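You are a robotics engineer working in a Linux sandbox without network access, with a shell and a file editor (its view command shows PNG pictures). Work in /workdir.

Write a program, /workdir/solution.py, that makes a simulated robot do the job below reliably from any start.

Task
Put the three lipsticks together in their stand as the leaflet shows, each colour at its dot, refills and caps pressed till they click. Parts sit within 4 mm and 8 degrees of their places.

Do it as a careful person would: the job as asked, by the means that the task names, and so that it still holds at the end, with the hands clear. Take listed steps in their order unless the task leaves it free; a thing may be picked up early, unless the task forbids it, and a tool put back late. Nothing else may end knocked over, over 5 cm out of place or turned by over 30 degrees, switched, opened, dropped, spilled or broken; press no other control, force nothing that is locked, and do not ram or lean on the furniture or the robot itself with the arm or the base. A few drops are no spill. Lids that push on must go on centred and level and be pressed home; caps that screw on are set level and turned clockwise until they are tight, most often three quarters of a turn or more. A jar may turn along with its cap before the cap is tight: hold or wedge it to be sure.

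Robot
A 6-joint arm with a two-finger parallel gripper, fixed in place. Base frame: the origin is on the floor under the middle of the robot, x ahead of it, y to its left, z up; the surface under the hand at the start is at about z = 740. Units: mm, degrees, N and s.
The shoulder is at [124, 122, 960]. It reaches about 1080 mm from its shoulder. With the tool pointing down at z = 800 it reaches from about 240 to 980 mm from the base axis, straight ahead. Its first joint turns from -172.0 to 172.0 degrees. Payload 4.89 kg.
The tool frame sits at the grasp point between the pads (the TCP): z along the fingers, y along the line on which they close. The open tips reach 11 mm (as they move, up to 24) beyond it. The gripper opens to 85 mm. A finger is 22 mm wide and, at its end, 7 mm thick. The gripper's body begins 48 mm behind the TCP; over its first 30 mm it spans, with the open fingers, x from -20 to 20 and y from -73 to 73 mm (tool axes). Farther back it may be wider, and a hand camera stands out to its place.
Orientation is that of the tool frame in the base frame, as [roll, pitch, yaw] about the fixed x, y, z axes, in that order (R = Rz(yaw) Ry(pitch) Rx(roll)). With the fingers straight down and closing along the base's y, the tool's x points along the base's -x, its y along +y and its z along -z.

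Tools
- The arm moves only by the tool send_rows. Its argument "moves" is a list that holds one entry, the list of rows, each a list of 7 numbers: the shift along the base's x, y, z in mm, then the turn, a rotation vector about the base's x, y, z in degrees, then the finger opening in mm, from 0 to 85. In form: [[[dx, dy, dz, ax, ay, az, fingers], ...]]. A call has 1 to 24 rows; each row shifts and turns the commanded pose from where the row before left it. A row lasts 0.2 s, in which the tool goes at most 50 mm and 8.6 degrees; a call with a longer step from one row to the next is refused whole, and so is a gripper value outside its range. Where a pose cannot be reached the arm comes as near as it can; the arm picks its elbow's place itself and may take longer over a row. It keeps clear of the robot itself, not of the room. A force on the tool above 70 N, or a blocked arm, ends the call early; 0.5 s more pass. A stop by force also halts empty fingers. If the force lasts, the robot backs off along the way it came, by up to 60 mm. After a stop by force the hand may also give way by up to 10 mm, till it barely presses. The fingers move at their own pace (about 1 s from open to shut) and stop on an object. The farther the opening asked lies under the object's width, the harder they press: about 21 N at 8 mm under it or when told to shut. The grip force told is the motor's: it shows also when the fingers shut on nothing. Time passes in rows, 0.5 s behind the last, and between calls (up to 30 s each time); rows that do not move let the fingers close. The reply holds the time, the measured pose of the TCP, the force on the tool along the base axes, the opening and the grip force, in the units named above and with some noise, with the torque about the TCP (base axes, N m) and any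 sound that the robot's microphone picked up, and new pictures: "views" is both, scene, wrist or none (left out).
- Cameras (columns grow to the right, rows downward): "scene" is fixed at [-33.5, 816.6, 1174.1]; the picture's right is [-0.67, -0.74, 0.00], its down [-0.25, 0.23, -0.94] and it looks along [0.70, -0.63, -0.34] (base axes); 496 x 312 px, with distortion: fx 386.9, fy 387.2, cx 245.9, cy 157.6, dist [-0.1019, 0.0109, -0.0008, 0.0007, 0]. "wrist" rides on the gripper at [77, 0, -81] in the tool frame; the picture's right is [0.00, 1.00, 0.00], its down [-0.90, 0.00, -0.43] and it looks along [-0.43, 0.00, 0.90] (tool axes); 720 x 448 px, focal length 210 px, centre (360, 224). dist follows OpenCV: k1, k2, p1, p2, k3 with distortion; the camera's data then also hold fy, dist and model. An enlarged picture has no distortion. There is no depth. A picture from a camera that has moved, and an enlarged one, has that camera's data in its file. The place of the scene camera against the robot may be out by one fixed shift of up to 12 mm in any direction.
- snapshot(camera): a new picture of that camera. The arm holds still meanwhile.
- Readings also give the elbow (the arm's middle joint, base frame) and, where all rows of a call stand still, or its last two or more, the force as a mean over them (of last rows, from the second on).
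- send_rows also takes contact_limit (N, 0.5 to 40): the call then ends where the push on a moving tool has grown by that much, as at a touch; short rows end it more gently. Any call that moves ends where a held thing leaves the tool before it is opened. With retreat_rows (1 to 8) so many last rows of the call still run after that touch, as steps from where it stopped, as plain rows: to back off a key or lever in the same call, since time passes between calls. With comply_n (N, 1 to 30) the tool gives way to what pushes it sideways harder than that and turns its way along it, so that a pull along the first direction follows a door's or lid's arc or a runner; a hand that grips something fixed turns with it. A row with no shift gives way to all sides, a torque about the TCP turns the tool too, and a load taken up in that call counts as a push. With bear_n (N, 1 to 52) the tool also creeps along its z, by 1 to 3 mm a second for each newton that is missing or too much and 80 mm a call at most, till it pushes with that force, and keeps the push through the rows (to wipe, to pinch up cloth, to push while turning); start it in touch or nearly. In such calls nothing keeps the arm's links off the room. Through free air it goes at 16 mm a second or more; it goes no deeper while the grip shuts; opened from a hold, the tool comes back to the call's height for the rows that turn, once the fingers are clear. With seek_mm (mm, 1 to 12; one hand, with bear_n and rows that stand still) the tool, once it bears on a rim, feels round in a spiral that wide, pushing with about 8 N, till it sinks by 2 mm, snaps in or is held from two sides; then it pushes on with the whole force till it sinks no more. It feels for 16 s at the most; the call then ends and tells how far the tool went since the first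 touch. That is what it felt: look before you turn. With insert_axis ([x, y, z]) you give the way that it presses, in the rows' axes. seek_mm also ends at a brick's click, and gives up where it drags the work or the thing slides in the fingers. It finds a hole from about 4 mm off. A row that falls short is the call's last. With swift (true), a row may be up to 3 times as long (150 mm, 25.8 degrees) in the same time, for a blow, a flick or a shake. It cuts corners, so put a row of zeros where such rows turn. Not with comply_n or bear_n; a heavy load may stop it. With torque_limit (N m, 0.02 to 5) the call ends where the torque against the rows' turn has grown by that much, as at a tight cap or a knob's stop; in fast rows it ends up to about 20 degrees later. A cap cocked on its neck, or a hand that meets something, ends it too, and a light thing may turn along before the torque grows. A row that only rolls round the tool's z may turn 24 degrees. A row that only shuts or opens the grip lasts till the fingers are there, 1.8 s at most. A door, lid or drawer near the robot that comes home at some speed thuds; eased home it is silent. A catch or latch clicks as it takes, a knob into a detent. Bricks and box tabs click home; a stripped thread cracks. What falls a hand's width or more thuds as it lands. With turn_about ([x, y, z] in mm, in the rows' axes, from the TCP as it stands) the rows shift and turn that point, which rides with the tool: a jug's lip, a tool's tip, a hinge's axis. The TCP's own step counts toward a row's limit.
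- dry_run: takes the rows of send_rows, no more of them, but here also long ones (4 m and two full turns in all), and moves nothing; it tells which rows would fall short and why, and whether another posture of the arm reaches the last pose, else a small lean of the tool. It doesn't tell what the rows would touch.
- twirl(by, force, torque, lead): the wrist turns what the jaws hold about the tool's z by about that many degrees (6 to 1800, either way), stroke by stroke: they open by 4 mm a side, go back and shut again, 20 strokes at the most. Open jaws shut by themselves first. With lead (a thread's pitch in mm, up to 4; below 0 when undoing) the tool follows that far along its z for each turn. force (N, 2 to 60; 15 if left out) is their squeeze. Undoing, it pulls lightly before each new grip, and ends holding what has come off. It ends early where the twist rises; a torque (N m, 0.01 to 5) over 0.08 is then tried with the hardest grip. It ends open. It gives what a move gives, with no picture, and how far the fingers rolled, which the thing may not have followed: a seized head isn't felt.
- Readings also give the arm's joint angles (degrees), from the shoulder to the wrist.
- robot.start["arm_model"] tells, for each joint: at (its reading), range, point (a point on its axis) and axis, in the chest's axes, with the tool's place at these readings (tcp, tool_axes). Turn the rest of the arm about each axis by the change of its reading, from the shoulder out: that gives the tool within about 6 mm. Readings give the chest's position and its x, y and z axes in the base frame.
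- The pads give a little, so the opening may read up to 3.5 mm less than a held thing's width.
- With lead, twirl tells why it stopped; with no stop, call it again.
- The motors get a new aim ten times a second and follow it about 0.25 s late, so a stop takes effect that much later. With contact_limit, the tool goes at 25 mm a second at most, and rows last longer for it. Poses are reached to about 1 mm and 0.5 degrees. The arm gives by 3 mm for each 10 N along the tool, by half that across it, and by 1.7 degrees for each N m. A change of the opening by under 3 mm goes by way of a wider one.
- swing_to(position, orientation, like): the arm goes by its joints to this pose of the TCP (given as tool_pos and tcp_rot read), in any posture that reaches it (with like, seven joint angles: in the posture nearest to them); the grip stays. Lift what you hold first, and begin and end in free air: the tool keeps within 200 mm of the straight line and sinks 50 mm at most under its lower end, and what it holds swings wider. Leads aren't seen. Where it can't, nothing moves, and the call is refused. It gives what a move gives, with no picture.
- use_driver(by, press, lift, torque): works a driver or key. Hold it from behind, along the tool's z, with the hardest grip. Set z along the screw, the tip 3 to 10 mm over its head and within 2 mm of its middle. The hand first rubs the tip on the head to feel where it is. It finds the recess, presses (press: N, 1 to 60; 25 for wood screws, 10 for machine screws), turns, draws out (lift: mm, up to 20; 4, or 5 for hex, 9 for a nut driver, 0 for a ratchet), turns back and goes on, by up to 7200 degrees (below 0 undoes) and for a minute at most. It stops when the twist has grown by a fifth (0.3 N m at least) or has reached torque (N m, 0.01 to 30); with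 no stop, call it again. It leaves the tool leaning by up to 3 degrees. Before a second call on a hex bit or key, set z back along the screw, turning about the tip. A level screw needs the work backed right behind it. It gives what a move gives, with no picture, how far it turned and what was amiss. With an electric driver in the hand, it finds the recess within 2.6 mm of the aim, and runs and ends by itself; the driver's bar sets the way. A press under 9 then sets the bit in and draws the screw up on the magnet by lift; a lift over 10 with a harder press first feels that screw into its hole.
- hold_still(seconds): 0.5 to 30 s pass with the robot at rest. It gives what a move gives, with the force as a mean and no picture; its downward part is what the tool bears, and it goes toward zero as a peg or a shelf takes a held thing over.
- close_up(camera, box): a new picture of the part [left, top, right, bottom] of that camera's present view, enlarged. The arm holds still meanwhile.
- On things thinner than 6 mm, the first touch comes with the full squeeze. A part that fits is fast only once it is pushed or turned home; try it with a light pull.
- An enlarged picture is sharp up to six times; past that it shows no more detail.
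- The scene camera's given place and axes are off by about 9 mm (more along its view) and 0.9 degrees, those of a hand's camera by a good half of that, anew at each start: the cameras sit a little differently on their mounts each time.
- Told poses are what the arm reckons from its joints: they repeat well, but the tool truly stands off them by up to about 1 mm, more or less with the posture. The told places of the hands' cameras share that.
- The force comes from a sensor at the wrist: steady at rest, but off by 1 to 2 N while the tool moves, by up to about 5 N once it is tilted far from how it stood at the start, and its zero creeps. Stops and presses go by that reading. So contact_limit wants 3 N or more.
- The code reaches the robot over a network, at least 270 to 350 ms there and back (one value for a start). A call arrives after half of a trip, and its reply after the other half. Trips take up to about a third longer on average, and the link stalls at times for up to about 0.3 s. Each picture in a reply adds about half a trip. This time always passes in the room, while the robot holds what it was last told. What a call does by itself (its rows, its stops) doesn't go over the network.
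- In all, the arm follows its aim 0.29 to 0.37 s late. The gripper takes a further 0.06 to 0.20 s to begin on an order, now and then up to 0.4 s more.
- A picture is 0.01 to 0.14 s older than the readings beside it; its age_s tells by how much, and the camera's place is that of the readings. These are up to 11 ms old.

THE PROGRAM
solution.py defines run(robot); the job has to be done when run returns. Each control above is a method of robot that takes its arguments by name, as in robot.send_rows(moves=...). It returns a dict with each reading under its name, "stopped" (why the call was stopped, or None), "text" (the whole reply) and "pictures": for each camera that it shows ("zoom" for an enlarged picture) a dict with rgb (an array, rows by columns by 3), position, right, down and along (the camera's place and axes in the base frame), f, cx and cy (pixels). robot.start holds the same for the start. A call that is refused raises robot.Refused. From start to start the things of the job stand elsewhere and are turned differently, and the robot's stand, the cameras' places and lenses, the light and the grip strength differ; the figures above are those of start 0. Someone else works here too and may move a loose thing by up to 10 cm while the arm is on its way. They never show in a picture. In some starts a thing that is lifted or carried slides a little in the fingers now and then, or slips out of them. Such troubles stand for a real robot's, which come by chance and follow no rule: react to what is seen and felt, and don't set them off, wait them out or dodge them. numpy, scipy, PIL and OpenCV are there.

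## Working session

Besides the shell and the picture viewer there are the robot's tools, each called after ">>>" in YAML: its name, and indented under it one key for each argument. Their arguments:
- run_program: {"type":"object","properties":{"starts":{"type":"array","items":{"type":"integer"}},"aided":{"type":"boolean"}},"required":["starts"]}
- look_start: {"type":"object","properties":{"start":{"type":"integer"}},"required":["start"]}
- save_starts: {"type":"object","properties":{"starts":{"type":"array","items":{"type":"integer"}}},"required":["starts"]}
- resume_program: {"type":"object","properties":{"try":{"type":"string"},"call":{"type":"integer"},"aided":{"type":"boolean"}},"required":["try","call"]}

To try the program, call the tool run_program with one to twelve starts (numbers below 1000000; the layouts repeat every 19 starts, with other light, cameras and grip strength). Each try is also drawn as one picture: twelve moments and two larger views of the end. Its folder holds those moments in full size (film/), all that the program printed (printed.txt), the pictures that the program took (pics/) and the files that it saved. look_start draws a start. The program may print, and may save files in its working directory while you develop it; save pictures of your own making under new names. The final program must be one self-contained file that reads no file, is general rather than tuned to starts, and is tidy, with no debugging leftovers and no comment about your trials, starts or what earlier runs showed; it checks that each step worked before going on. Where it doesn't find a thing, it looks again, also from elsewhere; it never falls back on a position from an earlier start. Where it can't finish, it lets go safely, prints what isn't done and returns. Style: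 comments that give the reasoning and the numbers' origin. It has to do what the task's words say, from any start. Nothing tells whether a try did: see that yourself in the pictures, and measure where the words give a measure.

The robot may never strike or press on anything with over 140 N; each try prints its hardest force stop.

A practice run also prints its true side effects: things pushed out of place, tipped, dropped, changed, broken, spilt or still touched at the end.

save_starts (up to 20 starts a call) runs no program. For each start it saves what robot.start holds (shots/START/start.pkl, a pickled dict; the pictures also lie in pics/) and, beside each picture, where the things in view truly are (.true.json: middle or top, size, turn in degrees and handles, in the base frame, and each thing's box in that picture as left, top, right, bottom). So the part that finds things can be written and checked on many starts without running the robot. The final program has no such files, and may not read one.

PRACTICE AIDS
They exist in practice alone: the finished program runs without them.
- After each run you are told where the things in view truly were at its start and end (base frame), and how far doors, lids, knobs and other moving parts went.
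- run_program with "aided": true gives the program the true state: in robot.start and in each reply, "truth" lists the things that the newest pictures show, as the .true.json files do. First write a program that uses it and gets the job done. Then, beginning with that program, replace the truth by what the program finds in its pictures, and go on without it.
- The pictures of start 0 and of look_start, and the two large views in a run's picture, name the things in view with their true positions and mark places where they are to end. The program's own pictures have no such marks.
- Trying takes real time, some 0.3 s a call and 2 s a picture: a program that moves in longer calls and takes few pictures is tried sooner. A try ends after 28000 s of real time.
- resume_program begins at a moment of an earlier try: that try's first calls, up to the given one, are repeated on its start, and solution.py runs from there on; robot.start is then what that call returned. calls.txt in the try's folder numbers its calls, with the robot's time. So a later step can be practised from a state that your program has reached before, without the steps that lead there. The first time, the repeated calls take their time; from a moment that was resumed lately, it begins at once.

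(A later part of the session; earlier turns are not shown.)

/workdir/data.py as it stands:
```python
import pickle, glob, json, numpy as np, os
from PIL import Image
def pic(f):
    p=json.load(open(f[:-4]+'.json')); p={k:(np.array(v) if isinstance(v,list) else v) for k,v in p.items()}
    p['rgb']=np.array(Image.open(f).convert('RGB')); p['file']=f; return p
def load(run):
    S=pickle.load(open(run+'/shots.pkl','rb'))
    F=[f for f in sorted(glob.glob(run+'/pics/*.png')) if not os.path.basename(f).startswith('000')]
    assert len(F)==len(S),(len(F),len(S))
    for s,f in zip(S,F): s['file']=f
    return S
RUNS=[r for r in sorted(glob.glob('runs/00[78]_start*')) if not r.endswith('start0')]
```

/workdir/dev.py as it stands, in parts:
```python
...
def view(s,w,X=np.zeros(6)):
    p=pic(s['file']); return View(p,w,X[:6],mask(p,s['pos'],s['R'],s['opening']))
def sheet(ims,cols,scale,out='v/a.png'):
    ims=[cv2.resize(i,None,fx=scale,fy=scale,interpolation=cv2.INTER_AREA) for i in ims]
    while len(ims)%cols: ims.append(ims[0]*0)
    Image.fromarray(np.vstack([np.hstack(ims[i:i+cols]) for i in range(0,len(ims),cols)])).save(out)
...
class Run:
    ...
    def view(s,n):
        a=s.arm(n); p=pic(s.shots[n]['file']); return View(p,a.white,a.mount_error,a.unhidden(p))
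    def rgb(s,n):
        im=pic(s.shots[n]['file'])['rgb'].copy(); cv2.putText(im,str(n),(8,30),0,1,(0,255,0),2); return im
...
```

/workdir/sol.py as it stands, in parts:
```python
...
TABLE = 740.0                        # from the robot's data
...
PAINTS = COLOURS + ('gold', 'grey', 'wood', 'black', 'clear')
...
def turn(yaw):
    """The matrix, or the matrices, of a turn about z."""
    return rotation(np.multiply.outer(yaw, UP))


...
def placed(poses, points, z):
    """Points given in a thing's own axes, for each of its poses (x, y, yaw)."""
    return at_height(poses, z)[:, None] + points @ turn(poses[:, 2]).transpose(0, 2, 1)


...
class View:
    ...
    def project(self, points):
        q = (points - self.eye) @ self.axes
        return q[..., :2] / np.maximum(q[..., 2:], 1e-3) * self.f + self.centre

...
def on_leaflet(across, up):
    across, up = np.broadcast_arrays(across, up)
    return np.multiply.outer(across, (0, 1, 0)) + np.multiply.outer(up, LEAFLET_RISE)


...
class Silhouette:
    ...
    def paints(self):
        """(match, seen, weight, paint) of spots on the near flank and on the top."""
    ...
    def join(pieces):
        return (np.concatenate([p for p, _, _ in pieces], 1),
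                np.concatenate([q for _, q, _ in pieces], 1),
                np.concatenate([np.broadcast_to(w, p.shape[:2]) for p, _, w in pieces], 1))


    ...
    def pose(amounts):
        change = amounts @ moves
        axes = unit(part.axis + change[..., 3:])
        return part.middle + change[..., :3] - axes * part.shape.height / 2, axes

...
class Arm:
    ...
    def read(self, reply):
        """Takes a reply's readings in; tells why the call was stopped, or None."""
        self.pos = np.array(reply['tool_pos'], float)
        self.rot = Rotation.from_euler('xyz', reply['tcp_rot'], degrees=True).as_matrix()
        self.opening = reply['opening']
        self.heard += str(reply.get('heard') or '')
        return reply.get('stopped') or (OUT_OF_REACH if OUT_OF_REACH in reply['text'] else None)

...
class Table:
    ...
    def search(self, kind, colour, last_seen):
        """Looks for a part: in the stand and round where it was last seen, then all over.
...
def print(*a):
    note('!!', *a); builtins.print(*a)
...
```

>>> run_program:
  starts: [105,210,286,229,256,271,317,330,349,254]
  aided: true

```text
start 105: the program ran to its end; ended at 317 s after 194 calls; force stops 0; side effects: none; picture: runs/037_start105/film.png
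truly, at the start (base frame, mm): lipstick stand middle [451.0, 473.0, 752.0], turned -134.0 degrees; red lipstick case middle [602.0, 549.0, 758.0], turned 8.0 degrees; orange lipstick case middle [687.0, 189.0, 758.0], turned -150.0 degrees; purple lipstick case middle [499.0, 594.0, 758.0], turned -29.0 degrees; red refill middle [370.0, 740.0, 777.0], turned 135.0 degrees; clear cap middle [284.0, 723.0, 766.0], turned 74.0 degrees; orange refill middle [412.0, 698.0, 777.0], turned 135.0 degrees; clear cap middle [284.0, 630.0, 762.0], turned -83.0 degrees; purple refill middle [327.0, 783.0, 777.0], turned 135.0 degrees; clear cap middle [700.0, 334.0, 766.0], turned -170.0 degrees
truly, at the end (base frame, mm): lipstick stand middle [451.0, 473.0, 752.0], turned -134.0 degrees; red lipstick case middle [493.0, 509.0, 766.0], turned 38.0 degrees; orange lipstick case middle [454.0, 469.0, 766.0], turned -117.0 degrees; purple lipstick case middle [417.0, 430.0, 766.0], turned -32.0 degrees; red refill middle [493.0, 509.0, 789.0], turned 117.0 degrees; clear cap middle [454.0, 469.0, 807.0], turned 51.0 degrees; orange refill middle [454.0, 469.0, 789.0], turned 92.0 degrees; clear cap middle [493.0, 509.0, 807.0], turned -104.0 degrees; purple refill middle [417.0, 430.0, 789.0], turned 100.0 degrees; clear cap middle [417.0, 430.0, 807.0], turned -148.0 degrees; lipstick case tray middle [637.0, 363.0, 745.0], turned -42.0 degrees; lipstick leaflet middle [670.0, 720.0, 873.0], turned -37.0 degrees; refill tray middle [342.0, 712.0, 751.0], turned -45.0 degrees

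start 210: the program ran to its end; ended at 322 s after 206 calls; force stops 0; side effects: none; picture: runs/037_start210/film.png
truly, at the start (base frame, mm): lipstick stand middle [575.0, 199.0, 752.0], turned -79.0 degrees; red lipstick case middle [697.0, 22.0, 758.0], turned -38.0 degrees; orange lipstick case middle [618.0, -93.0, 762.0], turned -16.0 degrees; purple lipstick case middle [478.0, 273.0, 758.0], turned 159.0 degrees; red refill middle [635.0, 412.0, 777.0], turned 90.0 degrees; clear cap middle [590.0, 430.0, 766.0], turned 137.0 degrees; orange refill middle [635.0, 352.0, 777.0], turned 90.0 degrees; clear cap middle [541.0, 410.0, 766.0], turned 0.0 degrees; purple refill middle [635.0, 472.0, 777.0], turned 90.0 degrees; clear cap middle [678.0, 196.0, 762.0], turned -161.0 degrees; refill tray middle [595.0, 412.0, 751.0], turned -90.0 degrees
truly, at the end (base frame, mm): lipstick stand middle [575.0, 199.0, 752.0], turned -79.0 degrees; red lipstick case middle [569.0, 254.0, 766.0], turned 31.0 degrees; orange lipstick case middle [580.0, 200.0, 766.0], turned 45.0 degrees; purple lipstick case middle [590.0, 146.0, 766.0], turned 139.0 degrees; red refill middle [569.0, 254.0, 789.0], turned 123.0 degrees; clear cap middle [580.0, 200.0, 807.0], turned 152.0 degrees; orange refill middle [580.0, 200.0, 789.0], turned 109.0 degrees; clear cap middle [590.0, 146.0, 807.0], turned -25.0 degrees; purple refill middle [590.0, 146.0, 789.0], turned 6.0 degrees; clear cap middle [569.0, 254.0, 807.0], turned -122.0 degrees; refill tray middle [595.0, 412.0, 751.0], turned -90.0 degrees; lipstick leaflet middle [847.0, 180.0, 873.0], turned -92.0 degrees; lipstick case tray middle [568.0, -94.0, 745.0], turned -91.0 degrees

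start 286: the program ran to its end; ended at 324 s after 189 calls; force stops 0; side effects: none; picture: runs/037_start286/film.png
truly, at the start (base frame, mm): lipstick stand middle [575.0, 199.0, 752.0], turned -79.0 degrees; red lipstick case middle [697.0, 23.0, 758.0], turned -38.0 degrees; orange lipstick case middle [618.0, -92.0, 762.0], turned -16.0 degrees; purple lipstick case middle [478.0, 273.0, 758.0], turned 159.0 degrees; red refill middle [635.0, 412.0, 777.0], turned 90.0 degrees; clear cap middle [590.0, 430.0, 766.0], turned 137.0 degrees; orange refill middle [635.0, 352.0, 777.0], turned 90.0 degrees; clear cap middle [541.0, 410.0, 766.0], turned 0.0 degrees; purple refill middle [635.0, 472.0, 777.0], turned 90.0 degrees; clear cap middle [678.0, 197.0, 762.0], turned -161.0 degrees; lipstick case tray middle [569.0, -94.0, 745.0], turned -91.0 degrees; lipstick leaflet middle [847.0, 181.0, 873.0], turned -92.0 degrees
truly, at the end (base frame, mm): lipstick stand middle [575.0, 199.0, 752.0], turned -79.0 degrees; red lipstick case middle [569.0, 254.0, 766.0], turned 16.0 degrees; orange lipstick case middle [579.0, 200.0, 766.0], turned 45.0 degrees; purple lipstick case middle [590.0, 146.0, 766.0], turned 141.0 degrees; red refill middle [569.0, 254.0, 789.0], turned 126.0 degrees; clear cap middle [590.0, 146.0, 807.0], turned 114.0 degrees; orange refill middle [579.0, 200.0, 789.0], turned 110.0 degrees; clear cap middle [579.0, 200.0, 807.0], turned 11.0 degrees; purple refill middle [590.0, 146.0, 789.0], turned 81.0 degrees; clear cap middle [569.0, 254.0, 807.0], turned -123.0 degrees; refill tray middle [595.0, 413.0, 751.0], turned -90.0 degrees; lipstick leaflet middle [847.0, 181.0, 873.0], turned -92.0 degrees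; lipstick case tray middle [569.0, -94.0, 745.0], turned -91.0 degrees

start 229: the program ran to its end; ended at 339 s after 211 calls; force stops 0; side effects: none; picture: runs/037_start229/film.png
truly, at the start (base frame, mm): lipstick stand middle [575.0, 199.0, 752.0], turned -79.0 degrees; red lipstick case middle [697.0, 23.0, 758.0], turned -38.0 degrees; orange lipstick case middle [618.0, -92.0, 762.0], turned -16.0 degrees; purple lipstick case middle [478.0, 273.0, 758.0], turned 159.0 degrees; red refill middle [635.0, 412.0, 777.0], turned 90.0 degrees; clear cap middle [590.0, 430.0, 766.0], turned 137.0 degrees; orange refill middle [635.0, 352.0, 777.0], turned 90.0 degrees; clear cap middle [541.0, 410.0, 766.0], turned 0.0 degrees; purple refill middle [635.0, 472.0, 777.0], turned 90.0 degrees; clear cap middle [678.0, 197.0, 762.0], turned -161.0 degrees; lipstick leaflet middle [847.0, 181.0, 873.0], turned -92.0 degrees; lipstick case tray middle [569.0, -94.0, 745.0], turned -91.0 degrees
truly, at the end (base frame, mm): lipstick stand middle [575.0, 199.0, 752.0], turned -79.0 degrees; red lipstick case middle [569.0, 254.0, 766.0], turned 17.0 degrees; orange lipstick case middle [580.0, 200.0, 766.0], turned 32.0 degrees; purple lipstick case middle [591.0, 146.0, 766.0], turned 141.0 degrees; red refill middle [569.0, 254.0, 789.0], turned 126.0 degrees; clear cap middle [580.0, 200.0, 807.0], turned 150.0 degrees; orange refill middle [580.0, 200.0, 789.0], turned 109.0 degrees; clear cap middle [591.0, 146.0, 807.0], turned -25.0 degrees; purple refill middle [591.0, 146.0, 789.0], turned 81.0 degrees; clear cap middle [569.0, 254.0, 807.0], turned -122.0 degrees; refill tray middle [595.0, 412.0, 751.0], turned -90.0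 degrees; lipstick leaflet middle [847.0, 181.0, 873.0], turned -92.0 degrees; lipstick case tray middle [569.0, -94.0, 745.0], turned -91.0 degrees
The case for the orange lipstick: it is not where it was.

start 256: the program ran to its end; ended at 318 s after 201 calls; force stops 0; side effects: none; picture: runs/037_start256/film.png
truly, at the start (base frame, mm): lipstick stand middle [586.0, 219.0, 752.0], turned 83.0 degrees; red lipstick case middle [654.0, -130.0, 758.0], turned -177.0 degrees; orange lipstick case middle [490.0, 216.0, 758.0], turned -117.0 degrees; purple lipstick case middle [611.0, 52.0, 762.0], turned 67.0 degrees; red refill middle [635.0, 470.0, 777.0], turned 89.0 degrees; clear cap middle [587.0, 494.0, 766.0], turned -164.0 degrees; orange refill middle [634.0, 410.0, 777.0], turned 89.0 degrees; clear cap middle [537.0, 351.0, 762.0], turned 142.0 degrees; purple refill middle [636.0, 530.0, 777.0], turned 89.0 degrees; clear cap middle [663.0, 178.0, 762.0], turned -144.0 degrees
truly, at the end (base frame, mm): lipstick stand middle [586.0, 219.0, 752.0], turned 83.0 degrees; red lipstick case middle [574.0, 165.0, 766.0], turned -132.0 degrees; orange lipstick case middle [581.0, 220.0, 766.0], turned -106.0 degrees; purple lipstick case middle [588.0, 274.0, 766.0], turned 90.0 degrees; red refill middle [574.0, 165.0, 789.0], turned 113.0 degrees; clear cap middle [588.0, 274.0, 807.0], turned -179.0 degrees; orange refill middle [581.0, 220.0, 789.0], turned 76.0 degrees; clear cap middle [574.0, 165.0, 807.0], turned 108.0 degrees; purple refill middle [588.0, 274.0, 789.0], turned 74.0 degrees; clear cap middle [581.0, 220.0, 807.0], turned -123.0 degrees; lipstick case tray middle [605.0, 5.0, 745.0], turned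 -91.0 degrees; lipstick leaflet middle [832.0, 231.0, 873.0], turned -83.0 degrees; refill tray middle [595.0, 470.0, 751.0], turned -91.0 degrees

start 271: the program ran to its end; ended at 336 s after 201 calls; force stops 0; side effects: none; picture: runs/037_start271/film.png
truly, at the start (base frame, mm): lipstick stand middle [667.0, 345.0, 752.0], turned -104.0 degrees; red lipstick case middle [551.0, 382.0, 758.0], turned -52.0 degrees; orange lipstick case middle [758.0, 391.0, 758.0], turned -53.0 degrees; purple lipstick case middle [779.0, 76.0, 758.0], turned 150.0 degrees; red refill middle [703.0, 560.0, 777.0], turned 91.0 degrees; clear cap middle [531.0, 615.0, 762.0], turned -158.0 degrees; orange refill middle [704.0, 500.0, 777.0], turned 91.0 degrees; clear cap middle [649.0, 482.0, 766.0], turned 88.0 degrees; purple refill middle [701.0, 620.0, 777.0], turned 91.0 degrees; clear cap middle [640.0, 61.0, 766.0], turned 82.0 degrees
truly, at the end (base frame, mm): lipstick stand middle [667.0, 345.0, 752.0], turned -104.0 degrees; red lipstick case middle [684.0, 397.0, 766.0], turned -56.0 degrees; orange lipstick case middle [671.0, 344.0, 766.0], turned -38.0 degrees; purple lipstick case middle [658.0, 291.0, 766.0], turned 169.0 degrees; red refill middle [684.0, 397.0, 789.0], turned 82.0 degrees; clear cap middle [671.0, 344.0, 807.0], turned 178.0 degrees; orange refill middle [671.0, 344.0, 789.0], turned 84.0 degrees; clear cap middle [684.0, 397.0, 807.0], turned 66.0 degrees; purple refill middle [658.0, 291.0, 789.0], turned 73.0 degrees; clear cap middle [658.0, 291.0, 807.0], turned 102.0 degrees; lipstick leaflet middle [896.0, 371.0, 873.0], turned -92.0 degrees; refill tray middle [663.0, 559.0, 751.0], turned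 -89.0 degrees; lipstick case tray middle [604.0, 60.0, 745.0], turned -83.0 degrees

start 317: the program ran to its end; ended at 343 s after 205 calls; force stops 0; side effects: none; picture: runs/037_start317/film.png
truly, at the start (base frame, mm): lipstick stand middle [561.0, 157.0, 752.0], turned 5.0 degrees; red lipstick case middle [508.0, -45.0, 758.0], turned -113.0 degrees; orange lipstick case middle [744.0, 145.0, 758.0], turned 125.0 degrees; purple lipstick case middle [540.0, 262.0, 758.0], turned -9.0 degrees; red refill middle [695.0, 441.0, 777.0], turned 93.0 degrees; clear cap middle [632.0, 517.0, 766.0], turned -160.0 degrees; orange refill middle [699.0, 381.0, 777.0], turned 93.0 degrees; clear cap middle [443.0, 434.0, 762.0], turned -78.0 degrees; purple refill middle [692.0, 501.0, 777.0], turned 93.0 degrees; clear cap middle [770.0, -119.0, 762.0], turned 133.0 degrees; lipstick case tray middle [645.0, -48.0, 745.0], turned -90.0 degrees
truly, at the end (base frame, mm): lipstick stand middle [561.0, 157.0, 752.0], turned 5.0 degrees; red lipstick case middle [506.0, 157.0, 766.0], turned -91.0 degrees; orange lipstick case middle [561.0, 162.0, 766.0], turned 131.0 degrees; purple lipstick case middle [615.0, 166.0, 766.0], turned -20.0 degrees; red refill middle [506.0, 157.0, 789.0], turned 78.0 degrees; clear cap middle [561.0, 162.0, 807.0], turned 176.0 degrees; orange refill middle [561.0, 162.0, 789.0], turned 65.0 degrees; clear cap middle [506.0, 157.0, 807.0], turned -107.0 degrees; purple refill middle [615.0, 166.0, 789.0], turned 61.0 degrees; clear cap middle [615.0, 166.0, 807.0], turned 159.0 degrees; lipstick case tray middle [645.0, -48.0, 745.0], turned -90.0 degrees; refill tray middle [656.0, 439.0, 751.0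], turned -87.0 degrees; lipstick leaflet middle [892.0, 215.0, 873.0], turned -88.0 degrees

start 330: the program ran to its end; ended at 348 s after 210 calls; force stops 0; side effects: none; picture: runs/037_start330/film.png
truly, at the start (base frame, mm): lipstick stand middle [499.0, -340.0, 752.0], turned 170.0 degrees; red lipstick case middle [638.0, -268.0, 758.0], turned -36.0 degrees; orange lipstick case middle [650.0, -386.0, 758.0], turned -167.0 degrees; purple lipstick case middle [714.0, -355.0, 758.0], turned -64.0 degrees; red refill middle [677.0, -73.0, 777.0], turned 95.0 degrees; clear cap middle [633.0, -57.0, 766.0], turned 180.0 degrees; orange refill middle [682.0, -133.0, 777.0], turned 95.0 degrees; clear cap middle [459.0, -88.0, 762.0], turned 157.0 degrees; purple refill middle [672.0, -13.0, 777.0], turned 95.0 degrees; clear cap middle [665.0, -526.0, 766.0], turned -34.0 degrees; refill tray middle [637.0, -76.0, 751.0], turned -85.0 degrees
truly, at the end (base frame, mm): lipstick stand middle [499.0, -340.0, 752.0], turned 170.0 degrees; red lipstick case middle [552.0, -353.0, 766.0], turned -48.0 degrees; orange lipstick case middle [498.0, -344.0, 766.0], turned -172.0 degrees; purple lipstick case middle [444.0, -335.0, 766.0], turned -58.0 degrees; red refill middle [552.0, -353.0, 789.0], turned 64.0 degrees; clear cap middle [498.0, -344.0, 807.0], turned 148.0 degrees; orange refill middle [498.0, -344.0, 789.0], turned 98.0 degrees; clear cap middle [552.0, -353.0, 807.0], turned 133.0 degrees; purple refill middle [444.0, -335.0, 789.0], turned 100.0 degrees; clear cap middle [444.0, -335.0, 807.0], turned -34.0 degrees; lipstick case tray middle [577.0, -573.0, 745.0], turned -112.0 degrees; lipstick leaflet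 middle [851.0, -284.0, 873.0], turned -90.0 degrees; refill tray middle [638.0, -76.0, 751.0], turned -85.0 degrees

start 349: the program ran to its end; ended at 325 s after 205 calls; force stops 0; side effects: none; picture: runs/037_start349/film.png
truly, at the start (base frame, mm): lipstick stand middle [499.0, -340.0, 752.0], turned 170.0 degrees; red lipstick case middle [637.0, -268.0, 758.0], turned -36.0 degrees; orange lipstick case middle [650.0, -386.0, 758.0], turned -167.0 degrees; purple lipstick case middle [714.0, -356.0, 758.0], turned -64.0 degrees; red refill middle [677.0, -73.0, 777.0], turned 95.0 degrees; clear cap middle [633.0, -58.0, 766.0], turned 180.0 degrees; orange refill middle [682.0, -133.0, 777.0], turned 95.0 degrees; clear cap middle [459.0, -88.0, 762.0], turned 157.0 degrees; purple refill middle [672.0, -13.0, 777.0], turned 95.0 degrees; clear cap middle [665.0, -526.0, 766.0], turned -34.0 degrees; refill tray middle [637.0, -76.0, 751.0], turned -85.0 degrees
truly, at the end (base frame, mm): lipstick stand middle [499.0, -340.0, 752.0], turned 170.0 degrees; red lipstick case middle [553.0, -354.0, 766.0], turned -46.0 degrees; orange lipstick case middle [498.0, -344.0, 766.0], turned -171.0 degrees; purple lipstick case middle [444.0, -335.0, 766.0], turned -76.0 degrees; red refill middle [553.0, -354.0, 789.0], turned 66.0 degrees; clear cap middle [553.0, -354.0, 807.0], turned 150.0 degrees; orange refill middle [498.0, -344.0, 789.0], turned 98.0 degrees; clear cap middle [498.0, -344.0, 807.0], turned 130.0 degrees; purple refill middle [444.0, -335.0, 789.0], turned 99.0 degrees; clear cap middle [444.0, -335.0, 807.0], turned -34.0 degrees; lipstick case tray middle [577.0, -573.0, 745.0], turned -112.0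 degrees; lipstick leaflet middle [850.0, -284.0, 873.0], turned -90.0 degrees; refill tray middle [637.0, -76.0, 751.0], turned -85.0 degrees

start 254: the program ran to its end; ended at 338 s after 204 calls; force stops 0; side effects: none; picture: runs/037_start254/film.png
truly, at the start (base frame, mm): lipstick stand middle [499.0, -340.0, 752.0], turned 170.0 degrees; red lipstick case middle [637.0, -268.0, 758.0], turned -36.0 degrees; orange lipstick case middle [650.0, -386.0, 758.0], turned -167.0 degrees; purple lipstick case middle [714.0, -356.0, 758.0], turned -64.0 degrees; red refill middle [677.0, -73.0, 777.0], turned 95.0 degrees; clear cap middle [633.0, -58.0, 766.0], turned 180.0 degrees; orange refill middle [682.0, -133.0, 777.0], turned 95.0 degrees; clear cap middle [459.0, -88.0, 762.0], turned 157.0 degrees; purple refill middle [672.0, -13.0, 777.0], turned 95.0 degrees; clear cap middle [665.0, -526.0, 766.0], turned -34.0 degrees
truly, at the end (base frame, mm): lipstick stand middle [499.0, -340.0, 752.0], turned 170.0 degrees; red lipstick case middle [552.0, -354.0, 766.0], turned -48.0 degrees; orange lipstick case middle [498.0, -344.0, 766.0], turned -172.0 degrees; purple lipstick case middle [444.0, -335.0, 766.0], turned -75.0 degrees; red refill middle [552.0, -354.0, 789.0], turned 66.0 degrees; clear cap middle [498.0, -344.0, 807.0], turned 147.0 degrees; orange refill middle [498.0, -344.0, 789.0], turned 98.0 degrees; clear cap middle [552.0, -354.0, 807.0], turned 133.0 degrees; purple refill middle [444.0, -335.0, 789.0], turned 100.0 degrees; clear cap middle [444.0, -335.0, 807.0], turned -34.0 degrees; lipstick case tray middle [577.0, -573.0, 745.0], turned -112.0 degrees; lipstick leaflet middle [850.0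, -284.0, 873.0], turned -90.0 degrees; refill tray middle [638.0, -76.0, 751.0], turned -85.0 degrees
```

```bash
cd /workdir && cat > margins.py <<'E'
import sys,re,glob,numpy as np
for path in sorted(p for a in sys.argv[1:] for p in glob.glob(f'runs/{a}_start*')):
    L=open(path+'/log.txt').read().split('\n')
    def sc(k): return [float(re.search(r's=([\d.-]+)>',l)[1]) for l in L if l.startswith(k)]
    st=sorted(sc('stock'),reverse=True)
    g=lambda k:[l for l in L if l.startswith(k)]
    calls=[l for l in L if l.startswith('  #')]
    print(path[5:].ljust(13),'leaf',[l.split()[-1] for l in g('leaflet')],'mount',[re.search(r'\[(.*?)\]',l)[1].split()[:3]+[l.split()[-1]] for l in g('mount')],
      'stock9/10',st[8:10],'see',min(sc('see')),'hold',min(sc('hold')),'seat',min(sc('seated')),'dots',''.join(l.split()[1] for l in g('stand')),
      'ins',len(g('INSERT')),'seek',len(g('SEEK')),'press',len(g('PRESS')),'slid',len(g('SLID')),'clicks',sum('snap' in l[12:] or 'click' in l for l in calls))
E
python margins.py 037 | tr -d "'"
```

```text
037_start105  leaf [0.65, 0.77] mount [[-0.64, -0.44, -20.83, 0.10]] stock9/10 [0.29, 0.1] see 0.41 hold 0.42 seat 0.42 dots 122232122 ins 9 seek 0 press 0 slid 0 clicks 6
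037_start210  leaf [0.81, 0.71] mount [[-2.68, -0.45, 14.71, 0.08]] stock9/10 [0.27, 0.13] see 0.37 hold 0.41 seat 0.4 dots 333333333 ins 9 seek 0 press 0 slid 0 clicks 6
037_start229  leaf [0.58, 0.75] mount [[2.86, -3.43, -11.46, 0.05]] stock9/10 [0.33, 0.14] see 0.01 hold 0.46 seat 0.44 dots 333333333 ins 9 seek 0 press 0 slid 0 clicks 6
037_start254  leaf [0.65, 0.73] mount [[2.29, -2.8, 6.15, 0.10]] stock9/10 [0.35, 0.12] see 0.41 hold 0.44 seat 0.46 dots 332332332 ins 9 seek 0 press 0 slid 0 clicks 6
037_start256  leaf [0.67, 0.74] mount [[-4.61, 1.78, -11.97, 0.12]] stock9/10 [0.27, 0.1] see 0.39 hold 0.43 seat 0.4 dots 321321321 ins 9 seek 0 press 0 slid 0 clicks 6
037_start271  leaf [0.08, 0.77, 0.77] mount [[-0.28, -4.39, -1.26, 0.11]] stock9/10 [0.35, 0.1] see 0.38 hold 0.41 seat 0.43 dots 333333333 ins 9 seek 0 press 0 slid 0 clicks 6
037_start286  leaf [0.73, 0.72] mount [[1.09, 0.44, 15.86, 0.08]] stock9/10 [0.29, 0.14] see 0.38 hold 0.46 seat 0.44 dots 333333333 ins 9 seek 0 press 0 slid 0 clicks 6
037_start317  leaf [0.77, 0.75] mount [[-4.68, 1.47, 8.75, 0.10]] stock9/10 [0.22, 0.08] see 0.43 hold 0.4 seat 0.4 dots 232232232 ins 9 seek 0 press 0 slid 0 clicks 6
037_start330  leaf [0.75, 0.74] mount [[0.93, 2.3, 7.83, 0.11]] stock9/10 [0.32, 0.1] see 0.4 hold 0.42 seat 0.45 dots 332332332 ins 9 seek 0 press 0 slid 0 clicks 6
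037_start349  leaf [0.71, 0.75] mount [[-1.41, -0.57, -7.17, 0.11]] stock9/10 [0.32, 0.1] see 0.45 hold 0.43 seat 0.38 dots 332332332 ins 9 seek 0 press 0 slid 0 clicks 6
```

```bash
cd /workdir && head -24 runs/037_start271/log.txt | cut -c1-100; cat src/c_leaf.py; python - <<'E'
from dev import *
r=Run('runs/037_start271'); ns=sorted(r.shots)[:6]
ims=[r.rgb(n) for n in ns[:3]]
for n in ns[:3]:
    v=r.view(n); ims.append(np.uint8(255*v.paints[...,[PAINTS.index('wood'),PAINTS.index('grey'),PAINTS.index('black')]]))
ims+=[r.rgb(n) for n in ns[3:]]
sheet(ims,3,0.6)
E
```

```text
  #1 send 1.40 [131.7, 609.1, 1130.0] F [-0.5, -0.3, 0.9] o 85.20    
  #2 send 2.90 [131.7, 609.1, 1129.9] F [-0.7, -0.5, 0.3] o 85.20    
  #3 snap
  #4 send 6.50 [131.6, 609.1, 1129.9] F [-0.2, -0.7, 0.8] o 85.20    
  #5 snap
  #6 send 10.20 [131.6, 609.1, 1130.0] F [0.5, 0.1, 0.6] o 85.20    
  #7 snap
leaflet [838.   428.    78.24] 0.08
  #8 send 15.70 [131.6, 609.0, 1129.9] F [0.0, 0.2, 0.2] o 85.20    
  #9 send 19.60 [408.7, 328.5, 1129.8] F [0.3, 0.1, 0.5] o 85.20    
  #10 snap
  #11 send 23.20 [410.2, 329.3, 1130.0] F [0.3, -0.6, 0.7] o 85.20    
  #12 snap
  #13 send 26.90 [408.9, 329.1, 1130.2] F [0.1, -0.4, 0.6] o 85.20    
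  #14 snap
leaflet [801.5 376.5  -1.9] 0.77
  #15 send 33.60 [651.9, 381.7, 1050.2] F [0.1, 0.5, 1.2] o 85.20    
  #16 clos
  #17 clos
  #18 send 37.30 [670.7, 344.9, 964.8] F [0.2, -0.2, 0.5] o 85.20    
  #19 clos
  #20 send 41.00 [643.4, 331.5, 899.4] F [0.0, -0.2, 0.3] o 85.20    
  #21 clos
  #22 send 44.80 [590.4, 404.3, 899.1] F [0.2, -0.3, 0.6] o 85.20    


# ---------------------------------------------------------------------------------------------
# The leaflet: the largest thing, so it shows where the work is, and the tallest, so the arm must
# keep clear of it.  Its pose is the middle of its foot line and the yaw from front to back.
# ---------------------------------------------------------------------------------------------
def on_leaflet(across, up):
    across, up = np.broadcast_arrays(across, up)
    return np.multiply.outer(across, (0, 1, 0)) + np.multiply.outer(up, LEAFLET_RISE)


def leaflet_paint(views, poses):
    """Paper 20 mm inside the outline and wood 20 mm outside it, at the foot and the sides alike.

    The table's own edge against a wall or the floor has no wood at its sides.
    """
    along, up = np.linspace(-185, 185, 6), np.linspace(25, 125, 3)
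    foot = on_leaflet(along, 20), on_leaflet(along, 0) - (20, 0, 0)
    sides = [on_leaflet(*grid((-half, half), up).T) for half in LEAFLET_HALF + np.array([-20, 20])]
    shares = []
    for paper, wood in (foot, sides):
        paper, wood, matches = placed(poses, paper, TABLE), placed(poses, wood, TABLE), []
        for view in views:
            is_paper, seen = view.paint_match(paper, PAINTS.index('grey'))
            is_wood, seen_too = view.paint_match(wood, PAINTS.index('wood'))
            matches.append((is_paper * is_wood, seen * seen_too, 1.0))
        shares.append(mean_match(matches, 1.0))
    return np.sqrt(shares[0] * shares[1])


def leaflet_edges(views, poses, blur):
    along, up = np.linspace(-200, 200, 24), np.linspace(10, LEAFLET_SLOPE - 10, 18)
    lines = [(on_leaflet(along, end), (0, 1, 0)) for end in (0, LEAFLET_SLOPE)]
    lines += [(on_leaflet(sign * LEAFLET_HALF, up), LEAFLET_RISE) for sign in (-1, 1)]
    return outlined(views, poses, lines, TABLE, blur, 0.8)


def leaflet_print(views, pose):
    """How full of edges the face is, from 0 to 1: the drawings tell it from a plain wall."""
    face = on_leaflet(*grid(np.linspace(-180, 180, 40), np.linspace(30, 280, 28)).T)
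    points = placed(pose[None], face, TABLE)
    matches = []
    for view in views:
        blur = 4 * view.scale(points[0].mean(0))
        level, seen = view.edge_match(points, turn(pose[2])[:, 1], blur)
        matches.append((np.abs(level), seen, 1.0))
    return float(ramp(mean_match(matches, 0.5)[0], 0.03, 0.12))     # a wall's and the print's


def find_leaflet(views):
    """The leaflet's likeliest pose and how well it fits.

    It may stand anywhere round the arm with room for the work before it (450 mm off, up to the
    arm's reach), and faces the arm to within 60 degrees.
    """
    places = square(ARM_AXIS, 1250, 25)
    places = places[np.abs(apart(places, ARM_AXIS) - 850) < 400]
    poses = [np.column_stack([places, bearing(places) + skew]) for skew in range(-60, 61, 6)]
    values = np.concatenate([leaflet_paint(views, some) for some in poses])
    fits = []
    for pose in peaks(np.vstack(poses), values, 40, 10):
        pose, fit = climb(lambda near, size: leaflet_edges(views, near, 12 * size)
                          + 0.2 * leaflet_paint(views, near), pose, (12, 12, 3), 4)
        fits.append((pose, fit * leaflet_print(views, pose)))
    return max(fits, key=lambda found: found[1])
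```

View /workdir/v/a.png

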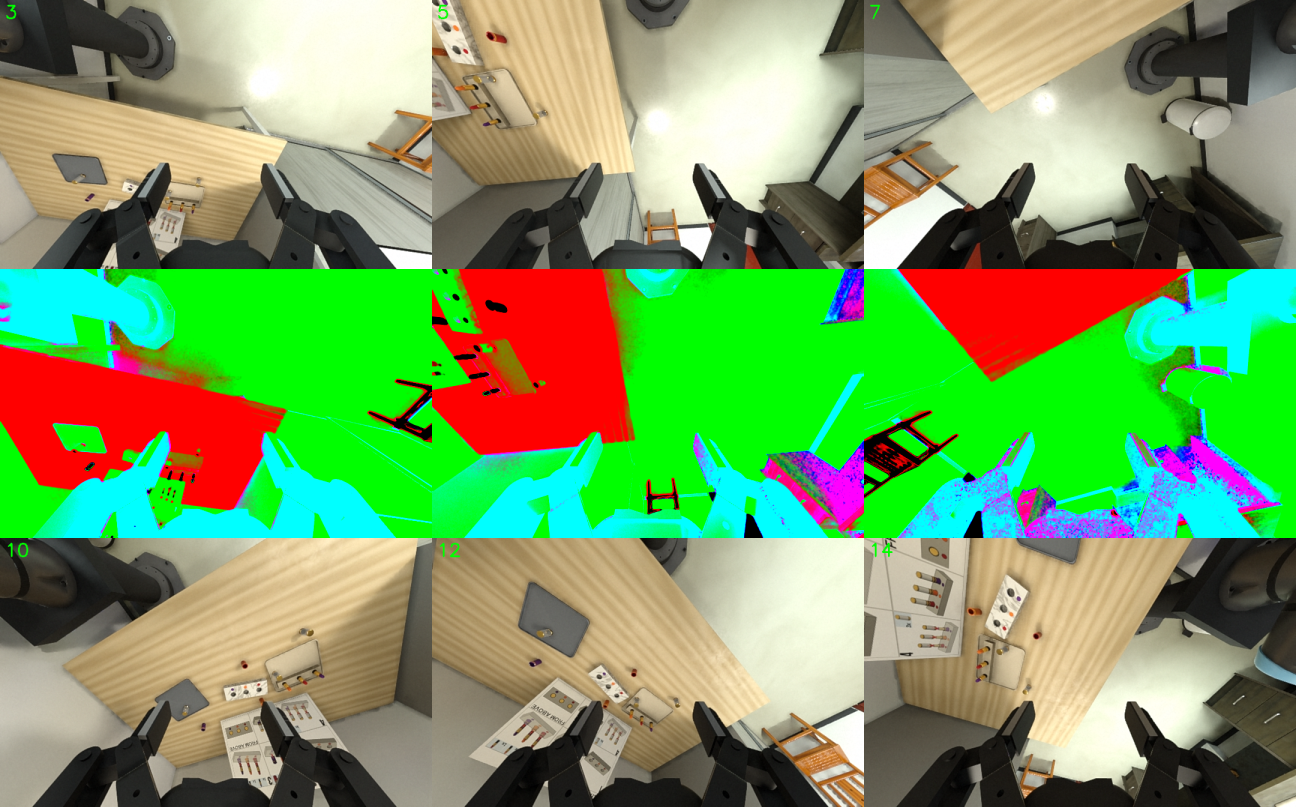

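```bash
cd /workdir && python - <<'E'
from dev import *
ims=[]
for s in ('037_start105','037_start210','037_start256','037_start271','037_start317','037_start330'):
    r=Run('runs/'+s); pose=r.d['leaflet']
    a,u=np.meshgrid(np.linspace(213,-213,560),np.linspace(310,0,400))
    P=placed(pose[None],on_leaflet(a.ravel(),u.ravel()),TABLE)[0]
    best=np.zeros(len(P)); out=np.zeros((len(P),3),np.uint8)
    for n in sorted(r.shots)[:16]:
        v=r.view(n); uv=v.project(P).astype(np.float32).reshape(400,560,2)
        ok=cv2.remap(v.unhidden,uv[...,0],uv[...,1],cv2.INTER_NEAREST).ravel()
        d=np.linalg.norm(P-v.eye,axis=1); nrm=turn(pose[2])@np.array([-.854,0,.52])
        w=ok*v.f/d*np.clip((v.eye-P)@nrm/d,0,1)*(((P-v.eye)@v.axes[:,2])>20)
        c=cv2.remap(v.rgb,uv[...,0],uv[...,1],cv2.INTER_LINEAR).reshape(-1,3)
        m=w>best; out[m]=c[m]; best[m]=w[m]
    ims.append(out.reshape(400,560,3))
sheet(ims,3,0.9)
E
```

```text
(no output)
```

View /workdir/v/a.png

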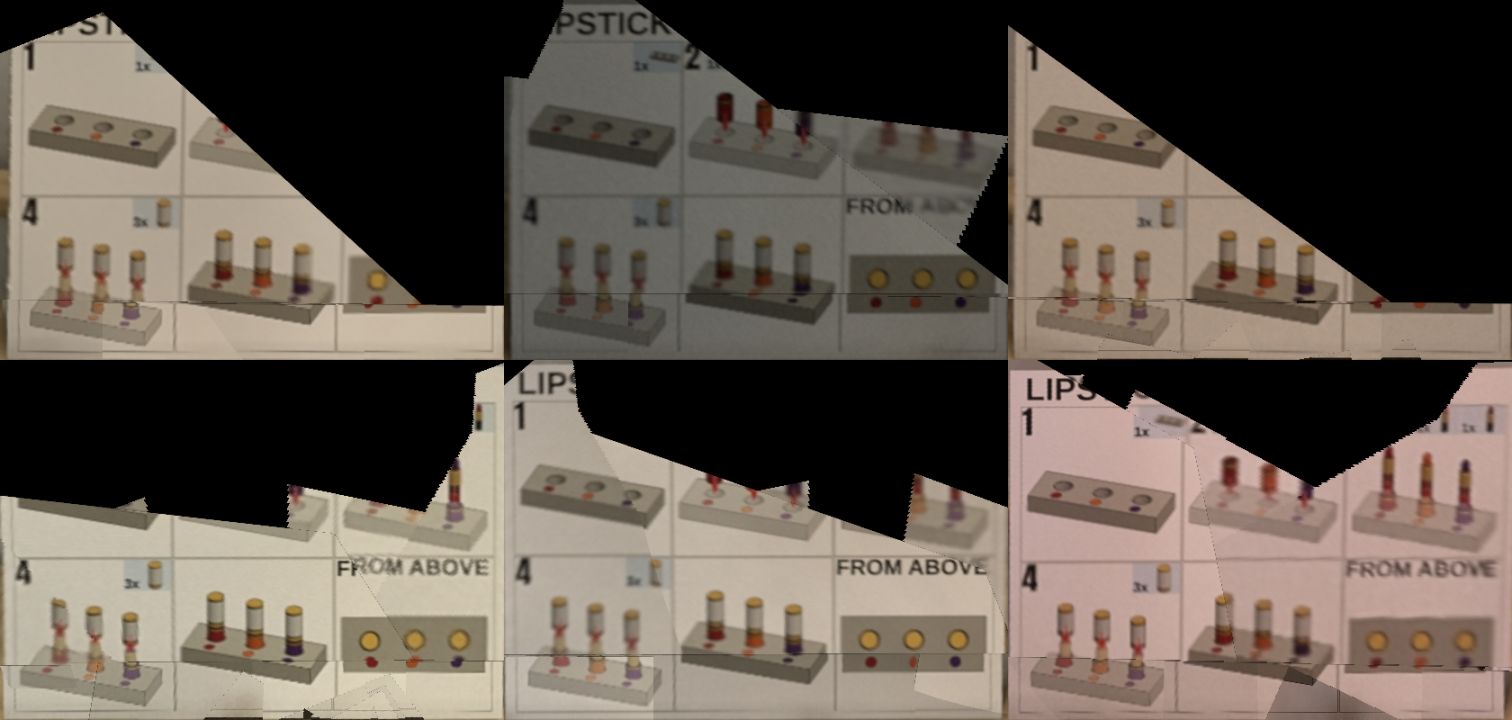

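```bash
cd /workdir && ./final.sh && cp solution.py final_v2.py && grep -n "note(\|truth\|open(" solution.py; wc -l solution.py
```

```text
used once: []
undefined: []
attributes unknown: []
1581 lines
1581 solution.py
```

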